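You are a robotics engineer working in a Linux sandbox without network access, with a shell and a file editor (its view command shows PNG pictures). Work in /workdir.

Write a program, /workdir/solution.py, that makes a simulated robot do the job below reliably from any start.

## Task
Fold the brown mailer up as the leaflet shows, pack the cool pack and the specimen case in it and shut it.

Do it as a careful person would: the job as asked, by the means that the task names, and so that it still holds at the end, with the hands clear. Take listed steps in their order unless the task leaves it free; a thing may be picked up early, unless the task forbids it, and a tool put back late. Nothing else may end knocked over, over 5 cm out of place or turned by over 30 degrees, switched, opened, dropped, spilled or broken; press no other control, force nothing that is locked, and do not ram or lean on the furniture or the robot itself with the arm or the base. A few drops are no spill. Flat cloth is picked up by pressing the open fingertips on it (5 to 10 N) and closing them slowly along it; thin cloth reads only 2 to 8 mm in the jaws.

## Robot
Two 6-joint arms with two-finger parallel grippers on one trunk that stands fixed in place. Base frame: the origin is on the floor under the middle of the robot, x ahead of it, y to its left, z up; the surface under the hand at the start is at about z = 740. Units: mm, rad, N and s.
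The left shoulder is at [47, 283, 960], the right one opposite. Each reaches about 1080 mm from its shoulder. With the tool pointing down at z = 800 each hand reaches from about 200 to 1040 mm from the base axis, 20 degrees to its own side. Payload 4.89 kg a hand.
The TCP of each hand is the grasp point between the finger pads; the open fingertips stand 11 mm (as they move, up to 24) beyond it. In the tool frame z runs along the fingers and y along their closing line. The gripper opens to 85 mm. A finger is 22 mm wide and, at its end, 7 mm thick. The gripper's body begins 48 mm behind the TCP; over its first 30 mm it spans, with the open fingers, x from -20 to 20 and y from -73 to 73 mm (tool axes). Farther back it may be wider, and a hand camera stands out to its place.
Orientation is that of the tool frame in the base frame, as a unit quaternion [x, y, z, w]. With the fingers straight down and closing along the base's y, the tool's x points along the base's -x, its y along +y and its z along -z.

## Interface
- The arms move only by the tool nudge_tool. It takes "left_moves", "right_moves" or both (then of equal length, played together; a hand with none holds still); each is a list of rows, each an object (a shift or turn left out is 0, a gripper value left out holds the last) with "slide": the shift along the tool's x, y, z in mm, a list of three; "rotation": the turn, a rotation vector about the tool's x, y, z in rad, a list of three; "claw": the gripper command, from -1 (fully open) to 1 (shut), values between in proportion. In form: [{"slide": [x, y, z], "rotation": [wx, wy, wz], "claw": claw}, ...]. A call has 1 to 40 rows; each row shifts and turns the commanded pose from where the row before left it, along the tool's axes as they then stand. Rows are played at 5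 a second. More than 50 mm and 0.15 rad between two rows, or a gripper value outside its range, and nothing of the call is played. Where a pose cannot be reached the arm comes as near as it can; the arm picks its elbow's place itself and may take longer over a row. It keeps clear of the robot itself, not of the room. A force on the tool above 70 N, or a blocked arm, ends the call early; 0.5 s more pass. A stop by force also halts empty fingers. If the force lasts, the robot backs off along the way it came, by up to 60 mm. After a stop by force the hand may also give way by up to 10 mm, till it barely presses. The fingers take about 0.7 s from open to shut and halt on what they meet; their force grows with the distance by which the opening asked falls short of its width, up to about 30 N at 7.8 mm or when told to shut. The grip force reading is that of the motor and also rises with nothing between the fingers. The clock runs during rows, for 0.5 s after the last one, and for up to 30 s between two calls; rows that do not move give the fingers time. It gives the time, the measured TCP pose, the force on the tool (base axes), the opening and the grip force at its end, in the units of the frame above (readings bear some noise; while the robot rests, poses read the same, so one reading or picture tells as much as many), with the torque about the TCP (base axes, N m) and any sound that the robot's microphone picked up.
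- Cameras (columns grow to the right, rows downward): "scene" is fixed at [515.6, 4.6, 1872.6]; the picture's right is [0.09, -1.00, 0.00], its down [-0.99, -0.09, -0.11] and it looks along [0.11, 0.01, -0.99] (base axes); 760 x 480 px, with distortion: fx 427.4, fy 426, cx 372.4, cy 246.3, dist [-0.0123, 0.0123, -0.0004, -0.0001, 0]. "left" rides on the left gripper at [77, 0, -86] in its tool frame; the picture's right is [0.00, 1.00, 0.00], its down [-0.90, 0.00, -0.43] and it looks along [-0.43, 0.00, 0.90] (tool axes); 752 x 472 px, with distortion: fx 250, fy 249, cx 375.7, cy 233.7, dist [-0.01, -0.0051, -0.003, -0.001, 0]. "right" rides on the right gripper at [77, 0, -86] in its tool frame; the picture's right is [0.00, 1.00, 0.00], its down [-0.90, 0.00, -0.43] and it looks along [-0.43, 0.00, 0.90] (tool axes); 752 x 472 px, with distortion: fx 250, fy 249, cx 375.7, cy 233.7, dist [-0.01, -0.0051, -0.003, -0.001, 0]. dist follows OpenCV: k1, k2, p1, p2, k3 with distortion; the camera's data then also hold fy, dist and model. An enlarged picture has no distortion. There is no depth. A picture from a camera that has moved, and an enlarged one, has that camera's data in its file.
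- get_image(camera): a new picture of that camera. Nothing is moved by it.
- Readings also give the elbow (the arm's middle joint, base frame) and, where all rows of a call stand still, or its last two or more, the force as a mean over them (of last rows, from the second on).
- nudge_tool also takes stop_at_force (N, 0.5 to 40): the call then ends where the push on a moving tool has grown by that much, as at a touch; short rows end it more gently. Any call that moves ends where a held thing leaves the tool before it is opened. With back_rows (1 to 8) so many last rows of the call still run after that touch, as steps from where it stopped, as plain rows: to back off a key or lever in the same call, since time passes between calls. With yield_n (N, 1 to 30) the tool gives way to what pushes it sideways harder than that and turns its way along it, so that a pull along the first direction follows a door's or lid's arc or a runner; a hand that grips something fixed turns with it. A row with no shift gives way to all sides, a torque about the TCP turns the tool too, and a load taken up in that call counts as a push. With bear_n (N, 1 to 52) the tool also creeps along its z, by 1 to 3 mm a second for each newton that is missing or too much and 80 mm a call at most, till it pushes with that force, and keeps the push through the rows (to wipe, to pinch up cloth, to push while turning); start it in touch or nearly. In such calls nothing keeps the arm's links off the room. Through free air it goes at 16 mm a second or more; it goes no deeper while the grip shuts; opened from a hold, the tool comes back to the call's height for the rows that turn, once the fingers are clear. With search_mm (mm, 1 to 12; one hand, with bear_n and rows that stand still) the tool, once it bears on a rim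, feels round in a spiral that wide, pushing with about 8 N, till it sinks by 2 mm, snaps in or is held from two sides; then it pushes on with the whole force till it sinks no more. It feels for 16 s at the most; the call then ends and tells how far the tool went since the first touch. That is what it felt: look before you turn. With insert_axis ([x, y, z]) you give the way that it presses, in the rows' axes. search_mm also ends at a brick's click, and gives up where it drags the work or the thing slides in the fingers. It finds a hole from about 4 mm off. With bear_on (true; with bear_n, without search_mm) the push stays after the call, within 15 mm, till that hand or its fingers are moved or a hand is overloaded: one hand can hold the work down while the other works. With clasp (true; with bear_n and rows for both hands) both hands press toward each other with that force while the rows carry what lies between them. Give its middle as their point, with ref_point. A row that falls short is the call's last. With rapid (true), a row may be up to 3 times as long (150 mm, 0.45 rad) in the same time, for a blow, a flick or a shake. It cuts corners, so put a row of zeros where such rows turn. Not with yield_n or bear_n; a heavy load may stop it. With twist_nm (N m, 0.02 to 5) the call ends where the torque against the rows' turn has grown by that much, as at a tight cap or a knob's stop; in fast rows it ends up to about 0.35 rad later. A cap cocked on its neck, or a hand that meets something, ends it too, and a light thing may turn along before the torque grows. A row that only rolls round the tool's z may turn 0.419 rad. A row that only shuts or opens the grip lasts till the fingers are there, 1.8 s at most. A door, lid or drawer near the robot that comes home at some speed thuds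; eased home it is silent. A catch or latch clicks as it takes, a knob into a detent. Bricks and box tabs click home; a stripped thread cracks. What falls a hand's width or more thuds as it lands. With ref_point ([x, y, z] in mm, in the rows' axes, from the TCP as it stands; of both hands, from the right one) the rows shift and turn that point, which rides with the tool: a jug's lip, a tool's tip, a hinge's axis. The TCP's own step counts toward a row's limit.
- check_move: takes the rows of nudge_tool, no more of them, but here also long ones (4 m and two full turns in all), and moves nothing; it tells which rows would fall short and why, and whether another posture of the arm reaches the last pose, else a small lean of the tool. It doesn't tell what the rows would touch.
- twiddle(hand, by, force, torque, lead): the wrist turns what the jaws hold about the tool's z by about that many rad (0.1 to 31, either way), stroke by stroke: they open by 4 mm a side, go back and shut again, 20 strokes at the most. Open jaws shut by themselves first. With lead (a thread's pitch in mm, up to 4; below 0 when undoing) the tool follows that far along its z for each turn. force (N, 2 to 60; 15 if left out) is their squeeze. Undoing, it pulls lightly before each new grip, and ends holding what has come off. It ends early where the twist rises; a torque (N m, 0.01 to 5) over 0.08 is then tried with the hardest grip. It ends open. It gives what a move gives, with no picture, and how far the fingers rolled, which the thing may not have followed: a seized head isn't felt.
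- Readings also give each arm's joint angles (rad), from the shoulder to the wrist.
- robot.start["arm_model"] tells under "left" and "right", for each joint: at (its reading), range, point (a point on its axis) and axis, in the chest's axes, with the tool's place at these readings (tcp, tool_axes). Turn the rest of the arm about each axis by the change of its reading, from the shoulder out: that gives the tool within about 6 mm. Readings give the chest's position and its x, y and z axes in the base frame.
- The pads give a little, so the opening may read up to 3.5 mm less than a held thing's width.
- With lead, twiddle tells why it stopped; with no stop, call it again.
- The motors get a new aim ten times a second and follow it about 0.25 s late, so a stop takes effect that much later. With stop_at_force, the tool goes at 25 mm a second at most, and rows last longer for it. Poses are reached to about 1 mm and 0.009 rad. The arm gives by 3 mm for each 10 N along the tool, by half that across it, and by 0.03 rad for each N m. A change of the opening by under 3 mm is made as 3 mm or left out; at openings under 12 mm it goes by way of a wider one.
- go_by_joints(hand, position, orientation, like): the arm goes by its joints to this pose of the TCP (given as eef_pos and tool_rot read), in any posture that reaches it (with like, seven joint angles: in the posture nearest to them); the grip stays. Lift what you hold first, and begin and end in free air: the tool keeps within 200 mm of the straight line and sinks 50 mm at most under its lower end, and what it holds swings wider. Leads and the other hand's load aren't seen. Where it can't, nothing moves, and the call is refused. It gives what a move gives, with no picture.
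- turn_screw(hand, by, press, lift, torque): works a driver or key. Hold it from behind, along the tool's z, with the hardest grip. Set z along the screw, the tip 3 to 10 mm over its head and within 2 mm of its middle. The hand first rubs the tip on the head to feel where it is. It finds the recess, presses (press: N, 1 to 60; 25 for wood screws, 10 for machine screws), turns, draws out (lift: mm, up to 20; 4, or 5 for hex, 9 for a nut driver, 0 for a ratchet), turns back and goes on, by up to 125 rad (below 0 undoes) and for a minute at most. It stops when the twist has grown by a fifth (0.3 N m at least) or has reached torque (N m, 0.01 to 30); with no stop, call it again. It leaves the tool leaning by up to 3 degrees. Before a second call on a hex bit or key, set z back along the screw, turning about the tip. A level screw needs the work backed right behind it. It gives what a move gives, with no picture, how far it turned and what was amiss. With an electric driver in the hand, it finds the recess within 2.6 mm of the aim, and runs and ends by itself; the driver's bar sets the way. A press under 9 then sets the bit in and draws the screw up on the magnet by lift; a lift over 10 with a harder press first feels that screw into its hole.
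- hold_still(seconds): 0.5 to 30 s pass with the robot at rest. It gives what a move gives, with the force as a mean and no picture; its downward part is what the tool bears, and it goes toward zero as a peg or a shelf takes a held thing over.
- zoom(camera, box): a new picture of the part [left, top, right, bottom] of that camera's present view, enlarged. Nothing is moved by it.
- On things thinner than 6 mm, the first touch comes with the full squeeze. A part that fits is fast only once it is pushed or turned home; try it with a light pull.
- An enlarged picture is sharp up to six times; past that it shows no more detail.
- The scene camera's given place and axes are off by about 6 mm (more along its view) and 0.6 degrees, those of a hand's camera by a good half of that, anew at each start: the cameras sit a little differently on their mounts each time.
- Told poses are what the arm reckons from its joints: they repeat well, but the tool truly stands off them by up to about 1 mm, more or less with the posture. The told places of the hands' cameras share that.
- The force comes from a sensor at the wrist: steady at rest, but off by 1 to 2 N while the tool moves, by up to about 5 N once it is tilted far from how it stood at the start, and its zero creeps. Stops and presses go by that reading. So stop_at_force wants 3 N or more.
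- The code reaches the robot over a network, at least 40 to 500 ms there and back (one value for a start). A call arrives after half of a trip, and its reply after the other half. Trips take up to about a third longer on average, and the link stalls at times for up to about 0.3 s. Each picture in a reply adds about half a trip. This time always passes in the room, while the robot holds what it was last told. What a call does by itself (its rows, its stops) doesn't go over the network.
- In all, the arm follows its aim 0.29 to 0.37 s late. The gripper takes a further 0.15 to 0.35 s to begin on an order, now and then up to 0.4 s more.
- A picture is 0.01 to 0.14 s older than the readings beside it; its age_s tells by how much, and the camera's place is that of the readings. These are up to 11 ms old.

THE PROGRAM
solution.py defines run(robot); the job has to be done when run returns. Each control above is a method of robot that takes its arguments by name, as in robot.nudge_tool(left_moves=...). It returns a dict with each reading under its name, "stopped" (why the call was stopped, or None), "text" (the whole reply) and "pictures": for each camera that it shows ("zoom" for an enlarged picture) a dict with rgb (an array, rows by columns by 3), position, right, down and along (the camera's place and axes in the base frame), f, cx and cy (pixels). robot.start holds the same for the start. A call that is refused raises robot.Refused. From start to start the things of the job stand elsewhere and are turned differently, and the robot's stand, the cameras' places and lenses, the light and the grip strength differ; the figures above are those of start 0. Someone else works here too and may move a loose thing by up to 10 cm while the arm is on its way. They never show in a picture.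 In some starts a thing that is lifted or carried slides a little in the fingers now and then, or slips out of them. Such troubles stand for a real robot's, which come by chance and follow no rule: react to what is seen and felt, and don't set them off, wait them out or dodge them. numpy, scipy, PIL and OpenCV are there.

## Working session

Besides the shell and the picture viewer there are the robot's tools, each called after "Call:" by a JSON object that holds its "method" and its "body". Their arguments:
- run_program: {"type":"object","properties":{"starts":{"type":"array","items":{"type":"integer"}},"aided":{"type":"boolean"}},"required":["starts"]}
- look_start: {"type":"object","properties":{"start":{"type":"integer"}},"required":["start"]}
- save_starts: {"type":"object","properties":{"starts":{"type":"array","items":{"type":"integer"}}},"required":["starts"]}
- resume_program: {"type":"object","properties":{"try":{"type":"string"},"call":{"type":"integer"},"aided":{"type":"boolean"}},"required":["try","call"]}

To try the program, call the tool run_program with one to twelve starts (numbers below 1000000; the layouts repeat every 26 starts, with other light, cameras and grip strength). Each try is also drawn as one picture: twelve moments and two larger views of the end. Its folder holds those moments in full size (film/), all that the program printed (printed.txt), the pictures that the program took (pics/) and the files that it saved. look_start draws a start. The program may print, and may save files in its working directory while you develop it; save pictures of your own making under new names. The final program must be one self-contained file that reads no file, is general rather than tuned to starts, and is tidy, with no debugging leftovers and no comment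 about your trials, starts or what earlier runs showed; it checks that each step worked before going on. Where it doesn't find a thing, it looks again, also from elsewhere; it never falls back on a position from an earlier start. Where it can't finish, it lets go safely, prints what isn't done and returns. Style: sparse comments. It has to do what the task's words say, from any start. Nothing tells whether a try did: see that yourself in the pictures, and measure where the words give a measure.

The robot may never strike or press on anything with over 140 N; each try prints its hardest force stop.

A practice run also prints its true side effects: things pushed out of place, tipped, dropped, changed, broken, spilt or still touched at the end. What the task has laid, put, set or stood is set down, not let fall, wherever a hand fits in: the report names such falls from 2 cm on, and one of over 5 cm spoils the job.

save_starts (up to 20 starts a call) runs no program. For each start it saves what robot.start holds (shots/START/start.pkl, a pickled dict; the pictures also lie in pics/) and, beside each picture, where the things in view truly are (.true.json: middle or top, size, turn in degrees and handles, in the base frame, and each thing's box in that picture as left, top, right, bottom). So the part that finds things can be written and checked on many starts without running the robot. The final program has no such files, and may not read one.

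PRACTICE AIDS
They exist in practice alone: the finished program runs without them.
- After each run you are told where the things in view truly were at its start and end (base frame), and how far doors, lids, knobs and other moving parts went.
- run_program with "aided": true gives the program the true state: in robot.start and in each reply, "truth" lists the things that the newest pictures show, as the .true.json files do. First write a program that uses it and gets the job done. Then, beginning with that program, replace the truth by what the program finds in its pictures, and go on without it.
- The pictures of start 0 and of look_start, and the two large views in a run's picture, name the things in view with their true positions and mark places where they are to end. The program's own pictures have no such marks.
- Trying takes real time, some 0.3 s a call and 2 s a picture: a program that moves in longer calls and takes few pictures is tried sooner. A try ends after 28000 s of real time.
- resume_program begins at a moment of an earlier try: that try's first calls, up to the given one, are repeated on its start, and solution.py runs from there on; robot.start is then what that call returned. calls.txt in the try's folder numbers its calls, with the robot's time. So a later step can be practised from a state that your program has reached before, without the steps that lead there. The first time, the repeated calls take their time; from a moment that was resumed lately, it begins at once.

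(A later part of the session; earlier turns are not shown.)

View /tmp/a.png

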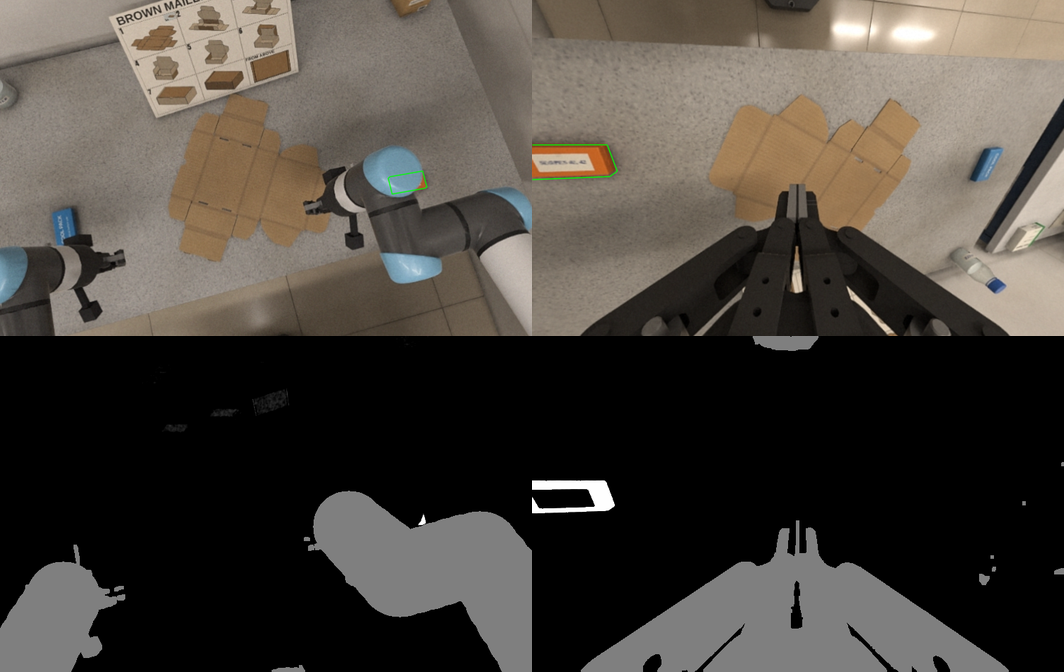

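```bash
cd /workdir/dev; wc -l *.py; cat go.sh; cat core.py
```

```text
    51 base0.py
    79 base1.py
    16 col.py
   201 core.py
    60 dbg.py
    16 e1.py
    27 e2.py
    33 e3.py
    58 fake.py
    89 geo.py
    14 head.py
    17 lay.py
    39 main.py
    25 main_dev.py
   175 prep.py
    24 pt.py
    23 rc.py
    25 rect.py
    24 rp.py
     7 sheet.py
   384 stages.py
   423 stages_v1.py
     6 t1.py
    11 t2.py
     8 t3.py
    10 t4.py
     4 t5.py
   297 vision.py
    27 vt.py
    17 vt2.py
    13 vt3.py
    10 warm.py
   109 worker.py
  2322 total
#!/bin/bash
# go.sh STOP [RUN STEP]
cd /workdir/dev
{ cat core.py vision.py worker.py dbg.py prep.py stages.py main.py head.py; echo "STOP=$1"
if [ -n "$2" ]; then echo "RESUME=$(grep "^$3 " ../runs/$2*/states.txt | tail -1 | cut -d' ' -f2-)"; else echo "RESUME=None"; fi; } > ../solution.py
tail -1 ../solution.py | cut -c1-40; python3 -m py_compile ../solution.py
"""Folds a roll-end mailer, packs a cool pack and a specimen case in it and shuts it."""
import re
from collections import namedtuple

import cv2
import numpy as np
from scipy.spatial import KDTree
from scipy.spatial.transform import Rotation

# The mailer's frame: origin on the table under the middle of its floor, x to the right,
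# y toward the lid, z up. A hand is +1 (right) or -1 (left). Lengths in mm, angles in degrees.
RIGHT, LEFT = 1, -1
NAME = {RIGHT: "right", LEFT: "left"}
TABLE_Z = 740.0
DOWN = np.array([[0.0, -1, 0], [-1, 0, 0], [0, 0, -1]])
Pose = namedtuple("Pose", "tip rot gap")


class Failed(Exception):
    pass


def vec(*a):
    return np.array(a, float)


def unit(v):
    return np.asarray(v, float) / np.linalg.norm(v)


def sin(a):
    return np.sin(np.radians(a))


def cos(a):
    return np.cos(np.radians(a))


def wrap(a):
    return (a + 180) % 360 - 180


def turn(axis, a):
    return Rotation.from_euler(axis, a, degrees=True).as_matrix()


def steps(a, b, size):
    return np.linspace(a, b, int(np.ceil(abs(b - a) / size)) + 1)


def tip_length(gap):
    """How far the fingertips stand beyond the TCP at this opening."""
    return np.sqrt(57.5 ** 2 - (gap / 2 - 5.5) ** 2) - 33.2


def pose(hand, x, y, z, yaw=0, out=0, back=0, gap=0):
    """Fingertips at a point, the hand turned by yaw and leant outward and back; mirrored for the left."""
    rot = turn("y", hand * out) @ turn("x", -back) @ turn("z", hand * yaw) @ DOWN
    return Pose(vec(hand * x, y, z), rot, gap)


def shifted(p, x=0, y=0, z=0, gap=None):
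    return Pose(p.tip + vec(x, y, z), p.rot, p.gap if gap is None else gap)


class Rig:
    """Moves the hands through poses given in the mailer's frame."""

    def __init__(self, robot):
        self.robot = robot
        self.last = robot.start
        self.origin, self.yaw = vec(650, 0, TABLE_Z), -90.0
        self.aim, self.gap = {}, {}
        self.load, self.clicks = None, 0
        for hand in NAME:
            self.gap[hand] = min(85.0, self.read(hand, "finger_gap"))
            self.sync(hand)

    @property
    def axes(self):
        return turn("z", self.yaw)

    def set_frame(self, x, y, yaw):
        self.origin, self.yaw = vec(x, y, TABLE_Z), yaw

    def to_base(self, p):
        return self.origin + np.asarray(p, float) @ self.axes.T

    def to_frame(self, p):
        return (np.asarray(p, float) - self.origin) @ self.axes

    def note(self, reply):
        self.last = reply
        self.clicks += reply["text"].count("click")

    def read(self, hand, what):
        return self.last[f"{NAME[hand]}_{what}"]

    def measured(self, hand):
        return vec(*self.read(hand, "eef_pos")), Rotation.from_quat(self.read(hand, "tool_rot")).as_matrix()

    def sync(self, hand):
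        self.aim[hand] = self.measured(hand)

    def _in_frame(self, tcp, rot, gap):
        return Pose(self.to_frame(tcp + rot[:, 2] * tip_length(gap)), self.axes.T @ rot, gap)

    def now(self, hand):
        """The commanded pose."""
        return self._in_frame(*self.aim[hand], self.gap[hand])

    def tip(self, hand):
        """Where the fingertips are measured to be."""
        return self._in_frame(*self.measured(hand), self.read(hand, "finger_gap")).tip

    def force(self, hand):
        return vec(*self.read(hand, "force")) @ self.axes

    def _sample(self, hand, path, step, swing):
        out, a = [], self.now(hand)
        for b in path:
            rotvec = Rotation.from_matrix(a.rot.T @ b.rot).as_rotvec()
            n = max(1, np.linalg.norm(b.tip - a.tip) / step, np.degrees(np.linalg.norm(rotvec)) / swing,
                    abs(b.gap - a.gap) / 15)
            n = int(np.ceil(n - 1e-6))
            for t in np.arange(1, n + 1) / n:
                out.append(Pose(a.tip + t * (b.tip - a.tip), a.rot @ Rotation.from_rotvec(t * rotvec).as_matrix(),
                                a.gap + t * (b.gap - a.gap)))
            a = b
        return out

    def _row(self, hand, p):
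        rot = self.axes @ p.rot
        tcp = self.to_base(p.tip) - rot[:, 2] * tip_length(p.gap)
        was, was_rot = self.aim[hand]
        row = {"slide": (was_rot.T @ (tcp - was)).tolist(),
               "rotation": Rotation.from_matrix(was_rot.T @ rot).as_rotvec().tolist()}
        if abs(p.gap - self.gap[hand]) > 1e-6:
            row["claw"] = float(np.clip(1 - p.gap / 42.5, -1, 1))
        self.aim[hand], self.gap[hand] = (tcp, rot), p.gap
        return row

    def move(self, paths, step=38, swing=8, **options):
        """Plays {hand: [poses]}; tells whether it ran to its end."""
        samples = {hand: self._sample(hand, path, step, swing) for hand, path in paths.items()}
        count = max(map(len, samples.values()))
        for first in range(0, count, 40):
            rows = {f"{NAME[hand]}_moves": [self._row(hand, poses[min(i, len(poses) - 1)])
                                            for i in range(first, min(count, first + 40))]
                    for hand, poses in samples.items()}
            self.note(self.robot.nudge_tool(**rows, **options))
            stop = self.last["stopped"]
            if stop:
                found = re.search(r"row (\d+)", stop)
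                row = first + (int(found.group(1)) - 1 if found else 0)
                rest = {hand: poses[min(row, len(poses) - 1):] for hand, poses in samples.items()}
                for hand in paths:
                    self.sync(hand)
                    self.gap[hand] = rest[hand][0].gap
                # Card that slides out between the jaws reads as a lost load.
                if "left the tool" in stop and self.load is None:
                    return self.move(rest, step, swing, **options)
                return False
        return True

    def error(self, hand):
        (a, a_rot), (b, b_rot) = self.aim[hand], self.measured(hand)
        return np.linalg.norm(a - b), np.degrees(Rotation.from_matrix(a_rot.T @ b_rot).magnitude())

    def work(self, hand, path, step=8, swing=8):
        """A move in touch with something."""
        if not self.move({hand: path}, step, swing):
            raise Failed(f"the {NAME[hand]} hand was stopped: {self.last['stopped']}")

    def travel(self, paths, step=38):
        """A move that ends in free air, exactly at the last pose."""
        for _ in range(3):
            if not self.move(paths, step):
                raise Failed(f"a hand was stopped on its way: {self.last['stopped']}")
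            paths = {hand: path[-1:] for hand, path in paths.items()
                     if self.error(hand)[0] > 1.5 or self.error(hand)[1] > 1.0}
            if not paths:
                return
            for hand in paths:
                self.sync(hand)
        if any(np.linalg.norm(self.tip(hand) - path[-1].tip) > 4 for hand, path in paths.items()):
            raise Failed("a pose is out of reach")

    def touch(self, hand, shift, force=4):
        """Goes on by shift till it touches; tells whether it did."""
        return not self.move({hand: [shifted(self.now(hand), *shift)]}, step=2, stop_at_force=force)

    def hold(self, hand, force, lean=(0, 0), rows=5):
        """Presses down, a little along lean, and keeps pressing while the other hand works."""
        p = self.now(hand)
        axis = p.rot.T @ unit([*lean, -1])
        self.move({hand: [p] * rows}, bear_n=force, bear_on=True, insert_axis=axis.tolist())
        self.sync(hand)

    def rest(self, seconds=0.6):
        self.note(self.robot.hold_still(seconds=seconds))
```

```bash
cd /workdir/dev; cat vision.py
```

```text
Panel = namedtuple("Panel", "parent hinge axis outlines")
CAMERAS = ("scene", "left", "right")
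# How far each camera may sit off its told place (mm) and axes (degrees).
MOUNT_DOUBT = np.repeat([7, 0.6, 3.5, 0.35, 3.5, 0.35], 3)
ARM_RADIUS = 62


def box(x0, x1, y0, y1):
    return [(x0, y0), (x1, y0), (x1, y1), (x0, y1)]


def mailer_panels():
    """The blank's panels as they lie flat, each after the one that it hangs on."""
    flap = [(83, 242), (83, 278), (81.5, 285.7), (77, 292), (70.7, 296.5), (63, 298)]
    ear = [(95, 66), (152, 66), (152, 104), (127, 117), (95, 120)]
    wing = [(87, 125), (100, 128), (115, 141), (128, 158), (139, 178), (139, 218), (87, 235)]
    inner = [[(166, -59), (224.5, -56), (224.5, 56), (166, 59)], box(224, 227.5, 23, 42), box(224, 227.5, -42, -23)]
    panels = {
        "floor": Panel(None, None, None, [box(-98, 98, -61.5, 61.5)]),
        "front wall": Panel("floor", (0, -61.5), (-1, 0), [box(-95, 95, -122, -61.5)]),
        "back wall": Panel("floor", (0, 61.5), (1, 0), [box(-95, 95, 61.5, 123)]),
        "lid": Panel("back wall", (0, 123), (1, 0), [box(-87, 87, 123, 242)]),
        "flap": Panel("lid", (0, 242), (1, 0), [flap + [(-x, y) for x, y in flap[::-1]]]),
    }
    for hand, side in NAME.items():
        for name, parent, x, outlines in (
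                ("outer wall", "floor", 98, [box(98, 159, -62, 62)]),
                ("wall top", f"{side} outer wall", 159, [box(159, 166, -61, 61)]),
                ("inner wall", f"{side} wall top", 166, inner),
                ("front ear", "front wall", 95, [np.multiply(ear, (1, -1))]),
                ("back ear", "back wall", 95, [ear]),
                ("wing", "lid", 87, [wing])):
            panels[f"{side} {name}"] = Panel(parent, (hand * x, 0), (0, -hand),
                                             [np.multiply(outline, (hand, 1)) for outline in outlines])
    return panels


class Thing:
    """Hinged slabs of one colour. The state is x, y, z and yaw in the base frame, then the hinges' angles."""

    def __init__(self, name, panels, thickness, warmth):
        self.name, self.panels, self.thickness, self.warmth = name, panels, thickness, warmth
        self.slot = {part: 3 + i for i, part in enumerate(panels) if i}
        self.size = np.ptp(panels[next(iter(panels))].outlines[0], axis=0)
        self.state = np.r_[700, 0, TABLE_Z, -90, np.zeros(len(self.slot))]
        self.axes = np.array([(*panels[part].axis, 0) for part in self.slot], float).reshape(-1, 3)
        self.flat, self.slabs = {}, []
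        for part, panel in panels.items():
            solids = [[(x, y, z) for z in (0, thickness) for x, y in outline] for outline in panel.outlines]
            self.flat[part] = np.vstack(solids)
            for solid in solids:
                first = self.slabs[-1][-1] + 1 if self.slabs else 0
                self.slabs.append(first + np.arange(len(solid)))

    def __getitem__(self, part):
        return self.state[self.slot[part]]

    def __setitem__(self, part, angle):
        self.state[self.slot[part]] = angle

    def corners(self, state):
        folds = Rotation.from_rotvec(self.axes * np.radians(state[4:, None])).as_matrix() if self.slot else ()
        placed, out = {}, []
        for part, panel in self.panels.items():
            if panel.parent is None:
                rot, at = turn("z", state[3]), state[:3]
            else:
                (rot, at), fold = placed[panel.parent], folds[self.slot[part] - 4]
                hinge = vec(*panel.hinge, self.thickness / 2)
                rot, at = rot @ fold, at + rot @ (hinge - fold @ hinge)
            placed[part] = rot, at
            out.append(self.flat[part] @ rot.T + at)
        return np.vstack(out)

    def silhouette(self, points, shape):
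        mask = np.zeros(shape, np.uint8)
        fine = np.round(np.clip(points, -5000, 5000) * 16).astype(np.int32)
        for slab in self.slabs:
            cv2.fillConvexPoly(mask, cv2.convexHull(fine[slab]), 1, shift=4)
        return mask


def slab(name, length, width, warmth):
    return Thing(name, {name: Panel(None, None, None, [box(-length / 2, length / 2, -width / 2, width / 2)])}, 18, warmth)


def sample(image, points, outside=0.0):
    points = points.astype(np.float32).reshape(-1, points.shape[-2], 2)
    return cv2.remap(image, points, None, cv2.INTER_LINEAR, borderValue=outside)


class View:
    """A picture, reduced to how much warmer than the table each pixel is."""

    def __init__(self, camera, picture, arms=()):
        self.slot = 6 * CAMERAS.index(camera)
        self.position = vec(*picture["position"])
        self.rot = np.transpose([picture[axis] for axis in ("right", "down", "along")])
        self.f, self.centre = picture["f"], vec(picture["cx"], picture["cy"])
        rgb = np.asarray(picture["rgb"], np.float32)
        if picture.get("dist") is not None:
            lens, plain = ([[self.f, 0, self.centre[0]], [0, fy, self.centre[1]], [0, 0, 1]]
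                           for fy in (picture["fy"], self.f))
            rgb = cv2.undistort(rgb, np.array(lens), vec(*picture["dist"]), None, np.array(plain))
        rgb = cv2.GaussianBlur(rgb, (0, 0), 0.7) + 6
        warmth, self.light = np.log(rgb[..., 0] / rgb[..., 2]), np.log(rgb[..., 1])
        grey = (rgb[..., 1] > 75) & (np.abs(warmth - 0.15) < 0.3)
        if not grey.any():
            grey[:] = True
        self.warmth = warmth - np.percentile(warmth[grey], 25)
        black = (self.light < np.median(self.light[grey]) - 0.75) & (np.abs(self.warmth) < 0.29)
        self.black = cv2.morphologyEx(black.astype(np.uint8), cv2.MORPH_OPEN, np.ones((3, 3), np.uint8))
        for (u, v), depth in (self.project(point, 0 * MOUNT_DOUBT) for point in arms):
            if depth > 1.3 * ARM_RADIUS:
                cv2.circle(self.black, (int(u), int(v)), int(self.f * ARM_RADIUS / depth), 1, cv2.FILLED)
        self.maps = {}

    def project(self, points, mounts):
        mount = mounts[self.slot:self.slot + 6]
        q = ((points - self.position) @ self.rot - mount[:3]) @ cv2.Rodrigues(np.radians(mount[3:]))[0]
        depth = np.maximum(q[..., 2], 10)
        return self.f * q[..., :2] / depth[..., None] + self.centre, depth

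    def colour(self, thing):
        """Per pixel: the share of the thing's colour, and evidence for (+1) or against (-1) it, 0 where hidden."""
        if thing.name not in self.maps:
            share = self.warmth / thing.warmth
            hidden = self.black.copy()
            evidence = np.clip((share - 0.62) / 0.2, -1, 1)
            if thing.slot:
                hidden |= (share < -0.5) | (share > 2.9)
            else:
                # The print on the packed things is white.
                rims, _ = cv2.findContours((evidence > 0).astype(np.uint8), cv2.RETR_EXTERNAL, cv2.CHAIN_APPROX_SIMPLE)
                cv2.drawContours(evidence, rims, -1, 1, cv2.FILLED)
            evidence[cv2.dilate(hidden, np.ones((3, 3), np.uint8)) > 0] = 0
            self.maps[thing.name] = share, evidence
        return self.maps[thing.name]

    def overlap(self, thing, corners, mounts):
        """The area (mm²) of the thing's silhouette that has its colour, less the area that has not."""
        evidence = self.colour(thing)[1]
        mask = thing.silhouette(self.project(corners, mounts)[0], evidence.shape)
        return cv2.sumElems(evidence * mask)[0] * (self.project(thing.state[:3], mounts)[1] / self.f) ** 2

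    def rims(self, thing, corners, mounts):
        """Spots every 6 mm round each slab: corner numbers a and b, share t of the way, pixel, normal, mm per pixel."""
        points, depth = self.project(corners, mounts)
        spots = []
        for solid in thing.slabs:
            hull = solid[cv2.convexHull(points[solid].astype(np.float32), returnPoints=False)[:, 0]]
            for a, b in zip(hull, np.roll(hull, -1)):
                n = int(np.linalg.norm(points[a] - points[b]) * min(depth[[a, b]]) / self.f / 6)
                if min(depth[[a, b]]) > 25:
                    spots += [(a, b, (i + 0.5) / n) for i in range(n)]
        a, b, t = np.array(spots or [(0, 1, 0)]).T
        a, b = a.astype(int), b.astype(int)
        along = points[b] - points[a]
        normal = along[:, ::-1] * (1, -1) / (np.linalg.norm(along, axis=1)[:, None] + 1e-9)
        return a, b, t, points[a] + t[:, None] * along, normal, (depth[a] + t * (depth[b] - depth[a])) / self.f

    def contrast(self, thing, corners, mounts):
        """How much of the slabs' rims (mm), where no other slab covers them, lies on steps in brightness."""
        a, b, t, at, normal, scale = self.rims(thing, corners, mounts)
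        line = at[:, None] + vec(-2, 2)[:, None] * normal[:, None]
        step = np.abs(np.diff(sample(self.light, line))[:, 0])
        seen = np.abs(sample(self.colour(thing)[1], line)).min(1) > 0.5
        rays = corners[a] + t[:, None] * (corners[b] - corners[a]) - self.position
        for solid in thing.slabs:
            face = corners[solid].reshape(2, -1, 3).mean(0) - self.position
            sides = rays @ np.cross(face, np.roll(face, 1, 0)).T
            up = unit(corners[solid[len(face)]] - corners[solid[0]])
            seen &= (np.abs(rays @ up) < abs(face[0] @ up) + 2) | (sides.min(1) * sides.max(1) < 0)
        crowd = KDTree(at[seen]).query_ball_point(at[seen], 4 / scale[seen], return_length=True)
        return 6 * np.sum((np.minimum(step[seen] / 0.25, 1) - 0.25) / crowd)

    def edges(self, thing, corners, mounts, reach):
        """Looks across the thing's outline for the real one, up to reach mm away."""
        share, evidence = self.colour(thing)
        mask = thing.silhouette(self.project(corners, mounts)[0], share.shape).astype(np.float32)
        a, b, t, at, normal, scale = self.rims(thing, corners, mounts)
        free = sample(mask, at[:, None] + vec(2, 4, 6)[:, None] * normal[:, None], 1).max(1) < 0.5
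        span = int(min(40, max(3, reach / scale.min()))) + 4
        offsets = np.arange(-span, span + 1.0)
        line = at[:, None] + offsets[:, None] * normal[:, None]
        level, sign = sample(share, line), sample(evidence, line)
        drop = (level[:, :-2] - level[:, 2:])[:, 1:-1]
        middle = offsets[3:-3]
        near = np.abs(middle) * scale[:, None] <= np.maximum(reach, 2 * scale[:, None])
        fits = near & (sign[:, :-6] > 0.3) & (sign[:, 6:] < -0.2) & (level[:, :-6] - level[:, 6:] > 0.35)
        score = np.where(fits, drop[:, 1:-1] / (1 + (middle * scale[:, None] / reach) ** 2), 0)
        best, rows = score.argmax(1), np.arange(len(at))
        before, peak, after = (drop[rows, best + i] for i in range(3))
        offset = middle[best] + np.clip((after - before) / np.maximum(2 * (2 * peak - before - after), 1e-3), -1, 1)
        found = free & (score[rows, best] > 0)
        clear = free & (np.abs(sign[:, [span - 3, span + 3]]).min(1) > 0.2)
        target = np.sum(at * normal, 1) + offset

        def misfit(corners, mounts):
            points = self.project(corners, mounts)[0]
            off = np.sum((points[a] + t[:, None] * (points[b] - points[a])) * normal, 1) - target
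            return (off * np.minimum(scale, 1.3))[found]

        return misfit, np.sum(clear | found)

    def top_down(self, image, mounts, xs, ys, z=TABLE_Z):
        """The image as it lies on a level plane; rows go along x and columns along y."""
        points, depth = self.project(np.stack(np.broadcast_arrays(xs[:, None], ys, z), -1), mounts)
        return sample(image, np.where(depth[..., None] > 10, points, -9))


def fit(thing, views, mounts, doubt, mount_doubt=0.0):
    """Fits the thing's outline to the views. Gives the mounts, the share of the outline met and its length in mm."""
    n = len(thing.state)
    u, prior = np.r_[thing.state, mounts], np.r_[thing.state, 0 * mounts]
    doubt = np.r_[doubt, mount_doubt * MOUNT_DOUBT]
    free = np.flatnonzero(doubt)
    for reach in (20, 14, 10, 6, 4, 3):
        misfits, counts = zip(*(view.edges(thing, thing.corners(u[:n]), u[n:], reach) for view in views))

        def residual(v):
            corners = thing.corners(v[:n])
            return np.concatenate([misfit(corners, v[n:]) for misfit in misfits])

        r = residual(u)
        slope = np.transpose([(residual(u + 0.01 * (np.arange(len(u)) == i)) - r) / 0.01 for i in free])
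        step = np.zeros(len(free))
        for _ in range(6):
            weight = 1 / (1 + ((r + slope @ step) / (reach / 4)) ** 2) / (reach / 3) ** 2
            step = -np.linalg.solve(slope.T * weight @ slope + np.diag(doubt[free] ** -2.0),
                                    slope.T @ (weight * r) + (u - prior)[free] / doubt[free] ** 2)
        u[free] += step
    thing.state = u[:n]
    met = np.sum(np.abs(r + slope @ step) < 2)
    return u[n:], met / max(1, sum(counts)), 6 * met


def search(thing, views, mounts, yaws):
    """Puts the thing where, on the whole table, its silhouette matches best."""
    cell, radius = (4, 90) if thing.slot else (3, 24)
    xs, ys = np.arange(200, 1300, cell), np.arange(-900, 900, cell)
    z = TABLE_Z + thing.thickness
    grounds = [view.top_down(view.colour(thing)[1], mounts, xs, ys, z) for view in views]
    on_table = ((xs > 480) & (xs < 1000))[:, None] & (np.abs(ys) < 640)
    best = (-np.inf,)
    for yaw in yaws:
        corners, score = thing.corners(np.r_[thing.state[:3], yaw, thing.state[4:]]), 0
        for view, ground in zip(views, grounds):
            rays = corners - view.position
            cast = view.position + rays * (z - view.position[2]) / np.minimum(rays[:, 2:], -50)
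            mask = thing.silhouette((cast - thing.state[:3])[:, 1::-1] / cell + radius, (2 * radius + 1,) * 2)
            rim = cv2.dilate(mask, np.ones((9, 9), np.uint8)) - mask
            score = score + cv2.filter2D(ground, -1, mask.astype(np.float32) - rim, borderType=cv2.BORDER_CONSTANT)
        i, j = np.unravel_index(np.argmax(np.where(on_table, score, -np.inf)), score.shape)
        best = max(best, (score[i, j], xs[i], ys[j], yaw))
    thing.state[[0, 1, 3]] = best[1:]


def sweep(thing, views, mounts, part, low, high):
    """Sets a hinge to the angle that matches the views best; in doubt it stays near the expected one."""
    expected, angles, scores = thing[part], steps(low, high, 3), []
    for angle in angles:
        thing[part] = angle
        corners = thing.corners(thing.state)
        match = sum(view.overlap(thing, corners, mounts) + 8 * view.contrast(thing, corners, mounts) for view in views)
        scores.append(match - 4 * abs(angle - expected))
    thing[part] = angles[np.argmax(scores)]


def ground_step(views, mounts, xs, ys, shade):
    """How much shade(view) grows over a short way along x, wherever the ground is plain."""
    total, count = 0, 0
    for view in views:
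        plain = cv2.erode(((view.black == 0) & (np.abs(view.warmth) < 0.27)).astype(np.float32), np.ones((3, 3)))
        (near, a), (far, b) = ([view.top_down(image, mounts, xs + d, ys) for image in (shade(view), plain)]
                               for d in (-6, 6))
        total, count = total + (far - near) * (a * b > 0.99), count + (a * b > 0.99)
    return total / np.maximum(count, 1)


def table_edge(views, mounts):
    """The x of the table's front edge, where the warmer floor ends."""
    xs = np.arange(400, 650, 2.0)
    step = ground_step(views, mounts, xs, np.arange(-500, 500, 6.0), lambda view: -view.warmth)
    line = cv2.blur(np.percentile(step, 55, axis=1)[:, None], (1, 5))[:, 0]
    return xs[line.argmax()] if line.max() > 0.025 else xs[0]


def leaflet_foot(views, mounts):
    """The nearest x of the bright leaflet that stands behind the work."""
    xs, ys = np.arange(800, 1250, 3.0), np.arange(-450, 450, 6.0)
    bright = (ground_step(views, mounts, xs, ys, lambda view: view.light) > 0.16).astype(np.uint8)
    lines = cv2.connectedComponentsWithStats(cv2.morphologyEx(bright, cv2.MORPH_OPEN, np.ones((2, 2))))[2][1:]
    feet = [xs[top] for _, top, width, _, _ in lines if width * 6 > 120]
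    return min(feet, default=xs[-1])
```

```bash
cd /workdir/dev; cat worker.py prep.py
```

```text
def look_pose(hand, elsewhere=False):
    return pose(hand, 300, -120, 300) if elsewhere else pose(hand, 210, -50, 210, out=15)


class Worker(Rig):
    """A rig that keeps track of the mailer and the two things to be packed."""

    def __init__(self, robot):
        super().__init__(robot)
        self.mailer = Thing("mailer", mailer_panels(), 3, 0.36)
        self.items = {LEFT: slab("cool pack", 100, 52, -0.95), RIGHT: slab("specimen case", 88, 44, 1.25)}
        self.mounts, self.mount_doubt = np.zeros(len(MOUNT_DOUBT)), 1.0
        self.edge = self.foot = None

    def arm_points(self, hand):
        """Points along an arm's links, in the base frame."""
        model = self.robot.start["arm_model"][NAME[hand]]
        rot, at, joints = np.transpose(self.last["chest axes"]), vec(*self.last["chest position"]), []
        for angle, zero, point, axis in zip(self.read(hand, "joint angles"), model["at"], model["point"], model["axis"]):
            joints.append(at + rot @ point)
            rot = rot @ Rotation.from_rotvec(vec(*axis) * (angle - zero)).as_matrix()
            at = joints[-1] - rot @ point
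        return [p for a, b in zip(joints, joints[1:]) for p in np.linspace(a, b, 2 + int(np.linalg.norm(b - a) / 25))]

    def views(self, cameras=CAMERAS):
        arms = self.arm_points(LEFT) + self.arm_points(RIGHT)
        return [View(camera, self.robot.get_image(camera=camera)["pictures"][camera], arms) for camera in cameras]

    def stand_back(self, elsewhere=False):
        self.travel({hand: [look_pose(hand, elsewhere)] for hand in NAME})

    def _fit_mailer(self, views, swung):
        mailer = self.mailer
        for part in swung:
            sweep(mailer, views, self.mounts, part, 0, 120)
        hinges = [4 if abs(mailer[part]) > 8 else 1 for part in mailer.slot]
        mounts, share, length = fit(mailer, views, self.mounts, np.r_[20, 20, 0, 5, hinges], self.mount_doubt)
        log('      fit', round(share, 2), length)
        if share < 0.55 or length < 300:
            return False
        self.mounts = mounts
        return True

    def track(self, views, swung=()):
        """Finds the mailer in these views, near where it was or else anywhere; tells whether it did."""
        was = self.mailer.state.copy()
        if self._fit_mailer(views, swung):
            return True
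        self.mailer.state = was.copy()
        flat = np.abs(was[4:]).max() < 8
        search(self.mailer, views if flat else views[:1], self.mounts, was[3] + np.arange(-180, 180, 6) / (1 if flat else 4))
        if self._fit_mailer(views, swung):
            return True
        self.mailer.state = was
        return False

    def follow(self):
        """Moves the frame onto the mailer; gives how far that was."""
        x, y, _, yaw = self.mailer.state[:4]
        way = np.hypot(x - self.origin[0], y - self.origin[1]) + 3 * abs(wrap(yaw - self.yaw))
        self.set_frame(x, y, wrap(yaw))
        return way

    def inspect(self, swung=(), follow=True):
        """Draws both hands back and looks at the mailer; swung names the hinges that may stand anyhow."""
        for elsewhere in (False, True):
            self.stand_back(elsewhere)
            views = self.views()
            if self.track(views, swung):
                if follow:
                    self.follow()
                return views
        raise Failed("the mailer is not to be seen")

    def spot(self, item, views, z=TABLE_Z):
        """Finds an item in these views, near where it was or else anywhere; tells whether it did."""
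        was = item.state.copy()
        for anywhere in (False, True):
            item.state[2] = z
            if anywhere:
                search(item, views, self.mounts, range(0, 180, 15))
            _, share, length = fit(item, views, self.mounts, vec(30, 30, 0, 20))
            corners = item.corners(item.state)
            cover = max(view.overlap(item, corners, self.mounts) for view in views) / item.size.prod()
            log('      spot', item.name, round(share, 2), length, round(cover, 2))
            if share > 0.3 and length > 90 and cover > 0.5:
                return True
            item.state = was.copy()
        return False

    def find(self, item, views):
        for elsewhere in (True, False):
            if self.spot(item, views):
                return
            self.stand_back(elsewhere)
            views = self.views()
        if not self.spot(item, views):
            raise Failed(f"the {item.name} is not to be seen")

    def calibrate(self):
        """Works out how the cameras sit from views of the flat blank with the hands turned two ways."""
        views = self.inspect()
        self.travel({hand: [pose(hand, 170, 70, 210, yaw=100)] for hand in NAME})
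        if not self.track(views + self.views(CAMERAS[1:])):
            raise Failed("the cameras disagree about the mailer")
        self.mount_doubt = 0.0
        self.follow()


def grip_pose(rig, item, spare):
    """Upright jaws across the item's middle, their tips just above its foot."""
    x, y, z = rig.to_frame(item.state[:3])
    return pose(RIGHT, x, y, z + 4, yaw=(item.state[3] - rig.yaw) % 180 - 90, gap=item.size[1] + spare)


def pick(rig, item):
    """Takes an item with the hand on its side and lifts it a little; gives that hand."""
    for _ in range(4):
        hand = RIGHT if rig.to_frame(item.state[:3])[0] > 0 else LEFT
        hover = shifted(grip_pose(rig, item, 26), z=110)
        rig.travel({hand: [shifted(hover, z=60), hover], -hand: [look_pose(-hand)]})
        rig.find(item, rig.views(("scene", NAME[hand])))
        grip = grip_pose(rig, item, 26)
        if np.linalg.norm(grip.tip - rig.now(hand).tip + vec(0, 0, 110)) > 25:
            continue
        rig.travel({hand: [shifted(grip, z=24)]})
        if not rig.touch(hand, (0, 0, -24), 5):
            rig.work(hand, [shifted(grip, gap=item.size[1] - 9)] * 2)
            show(rig, 'gripped')
            if abs(rig.read(hand, "finger_gap") + 1.5 - item.size[1]) < 4:
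                rig.load = hand
                rig.move({hand: [shifted(rig.now(hand), z=12)]}, step=6)
                return hand
            rig.work(hand, [grip] * 2)
        rig.travel({hand: [hover]})
    raise Failed(f"the {item.name} could not be picked up")


def holds(rig, hand, item):
    return rig.read(hand, "finger_gap") > item.size[1] - 6.5


def carry(rig, hand, item, path, step=25):
    """Tells whether the item is still in the hand at the end of the path."""
    gap = rig.gap[hand]
    for _ in range(3):
        if rig.move({hand: [shifted(p, gap=gap) for p in path]}, step) or not holds(rig, hand, item):
            return holds(rig, hand, item)
        path = path[-1:]
    raise Failed(f"the {item.name} is caught on something")


def set_down(rig, hand, item, depth):
    if holds(rig, hand, item):
        rig.touch(hand, (0, 0, -depth), 3)
    show(rig, 'down')
    rig.load = None
    rig.work(hand, [shifted(rig.now(hand), z=0.5, gap=item.size[1] + 6)] * 2)


PIVOT = vec(0, 50, 0)
# Inside corners of the flat blank; fingertips in two opposite ones cage it.
SIDE_NOTCH, LID_NOTCH = vec(152, 61, 0), vec(86, 234, 0)
CAGES = [(SIDE_NOTCH * [s, -1, 1], far * [-s, 1, 1]) for s in (1, -1) for far in (SIDE_NOTCH, LID_NOTCH)]
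BLANK_RADIUS = 258
Stroke = namedtuple("Stroke", "start end yaw angle")


def work_place(rig):
    """Where the blank's floor should lie: within reach, the front wall's edge clear of the table's."""
    return vec(min(np.clip(rig.edge + 106, 636, 655), rig.foot - 320), 0, TABLE_Z)


def pivot_of(rig):
    return rig.mailer.state[:3] + turn("z", rig.mailer.state[3]) @ PIVOT


def elbow_room(rig, point):
    """How far an item at this point keeps off the blank's way and the hands' later work."""
    way = np.linspace(pivot_of(rig), work_place(rig) + vec(PIVOT[1], 0, 0), 11)[5:]
    return min(np.linalg.norm(way - point, axis=1).min() - BLANK_RADIUS - 60, abs(point[1]) - 380)


def make_room(rig):
    """Sets the two items aside where they lie in the way."""
    for item in rig.items.values():
        for _ in range(3):
            here = item.state[:3].copy()
            spots = [vec(x, np.sign(here[1]) * y, TABLE_Z)
                     for x in np.arange(rig.edge + 100, 830, 20) for y in range(400, 520, 20)]
            best = max(spots, key=lambda p: 20 * min(15, elbow_room(rig, p)) - np.linalg.norm(p - here))
            log('room', item.name, here, round(elbow_room(rig, here)), best, round(elbow_room(rig, best)))
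            if elbow_room(rig, here) > min(0, elbow_room(rig, best) - 15):
                break
            hand = pick(rig, item)
            down = pose(RIGHT, *rig.to_frame(best)[:2], 14, yaw=0)
            if carry(rig, hand, item, [down]):
                item.state[:] = *best, rig.yaw + 90
            set_down(rig, hand, item, 16)
            rig.travel({hand: [shifted(rig.now(hand), z=110)]})
            rig.find(item, rig.views(("scene", NAME[hand])))


def cage_finger(stroke, corner, t, slack):
    """Where a closed fingertip stands in a corner of the blank, part way through a stroke."""
    axes = turn("z", stroke.yaw + stroke.angle * t)
    room = vec(*(np.abs(axes.T[:2, :2]) @ [11, 6.5] + slack), 0)
    return stroke.start + t * (stroke.end - stroke.start) + axes @ (corner + room * np.sign(corner) - PIVOT)


def plan_stroke(rig):
    """The stroke that takes the blank nearest to its place while all stays in reach and nothing is hit."""
    start, yaw = pivot_of(rig), rig.mailer.state[3]
    want, goal = wrap(-90 - yaw), work_place(rig) + vec(PIVOT[1], 0, 0)
    # The blank trails the fingers by their slack.
    goal[0] += np.clip(goal[0] - start[0], -5, 5)
    outline = (rig.mailer.corners(rig.mailer.state) - start) @ turn("z", yaw)
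    limit = max(rig.foot - 15, rig.mailer.corners(rig.mailer.state)[:, 0].max())
    ts = np.linspace(0, 1, 6)

    def rate(stroke, cage):
        corners = dict(zip((LEFT, RIGHT), sorted(cage, key=lambda c: -cage_finger(stroke, c, 0, 0)[1])))
        ways = {hand: np.array([cage_finger(stroke, corner, t, 3 if t else 14) for t in ts])
                for hand, corner in corners.items()}
        across = ways[LEFT] - ways[RIGHT]
        slant = np.abs(np.degrees(np.arctan2(across[:, 0], across[:, 1])))
        trouble = 3 * max(0, slant.max() - 52)
        for hand, way in ways.items():
            trouble += max(0, np.hypot(way[:, 0] - 60, way[:, 1] + hand * 420).max() - 905)
            # A fingertip that has left the table would catch on its edge coming back.
            trouble += np.maximum(0, np.diff(np.minimum(way[:, 0], rig.edge + 8))).sum()
        for t, *fingers in zip(ts, *ways.values()):
            points = start + t * (stroke.end - start) + outline @ turn("z", yaw + stroke.angle * t).T
            points = np.vstack([points, *fingers])
            trouble += max(0, points[:, 0].max() - limit)
            for item in rig.items.values():
                trouble += 0.3 * max(0, 55 - np.linalg.norm(points - item.state[:3], axis=1).min())
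        left = abs(want - stroke.angle)
        return 8 * trouble + left + 0.03 * slant[0] + (0.05 if left else 0.5) * (stroke.end[0] - goal[0]), stroke, corners

    return min((rate(Stroke(start, goal + vec(ahead, 0, 0), yaw, angle), cage)
                for cage in CAGES for ahead in (0, 25, 50) for angle in steps(0, want, 8) if abs(angle) < 105),
               key=lambda rated: rated[0])


def slide_blank(rig):
    """One stroke with the blank caged between two fingertips that slide on the table."""
    cost, stroke, corners = plan_stroke(rig)
    log('stroke', round(cost), stroke, corners)

    def at(hand, t, slack, z=-0.7):
        return pose(RIGHT, *rig.to_frame(cage_finger(stroke, corners[hand], t, slack))[:2], z)

    rig.travel({hand: [at(hand, 0, 14, 130)] for hand in NAME})
    if not rig.track(rig.views(CAMERAS[1:])) or np.linalg.norm(pivot_of(rig) - stroke.start) > 8:
        return
    rig.travel({hand: [at(hand, 0, 14, 10)] for hand in NAME})
    rig.move({hand: [at(hand, 0, 14), at(hand, 0, 3)] for hand in NAME}, step=5)
    show(rig, 'pressed')
    n = int(max(abs(stroke.angle) / 2.5, np.linalg.norm(stroke.end - stroke.start) / 8)) + 1
    rig.move({hand: [at(hand, t, 3) for t in np.arange(1, n + 1) / n] + [at(hand, 1, 8, 3)] for hand in NAME})
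    show(rig, 'dragged')
    rig.travel({hand: [shifted(rig.now(hand), z=110)] for hand in NAME})
    yaw = stroke.yaw + stroke.angle
    rig.mailer.state[:4] = *(stroke.end - turn("z", yaw) @ PIVOT), yaw


def lay_out(rig):
    """Brings the flat blank in front of the robot, its lid away from it."""
    views = rig.inspect(follow=False)
    rig.edge, rig.foot = table_edge(views, rig.mounts), leaflet_foot(views, rig.mounts)
    log('edge', rig.edge, 'foot', rig.foot)
    for _ in range(9):
        for item in rig.items.values():
            rig.find(item, views)
        make_room(rig)
        off = rig.mailer.state[:3] - work_place(rig)
        if abs(off[0]) < 8 and abs(off[1]) < 25 and abs(wrap(rig.mailer.state[3] + 90)) < 4:
            return rig.calibrate()
        slide_blank(rig)
        views = rig.inspect(follow=False)
    raise Failed("the blank could not be brought into place")
```

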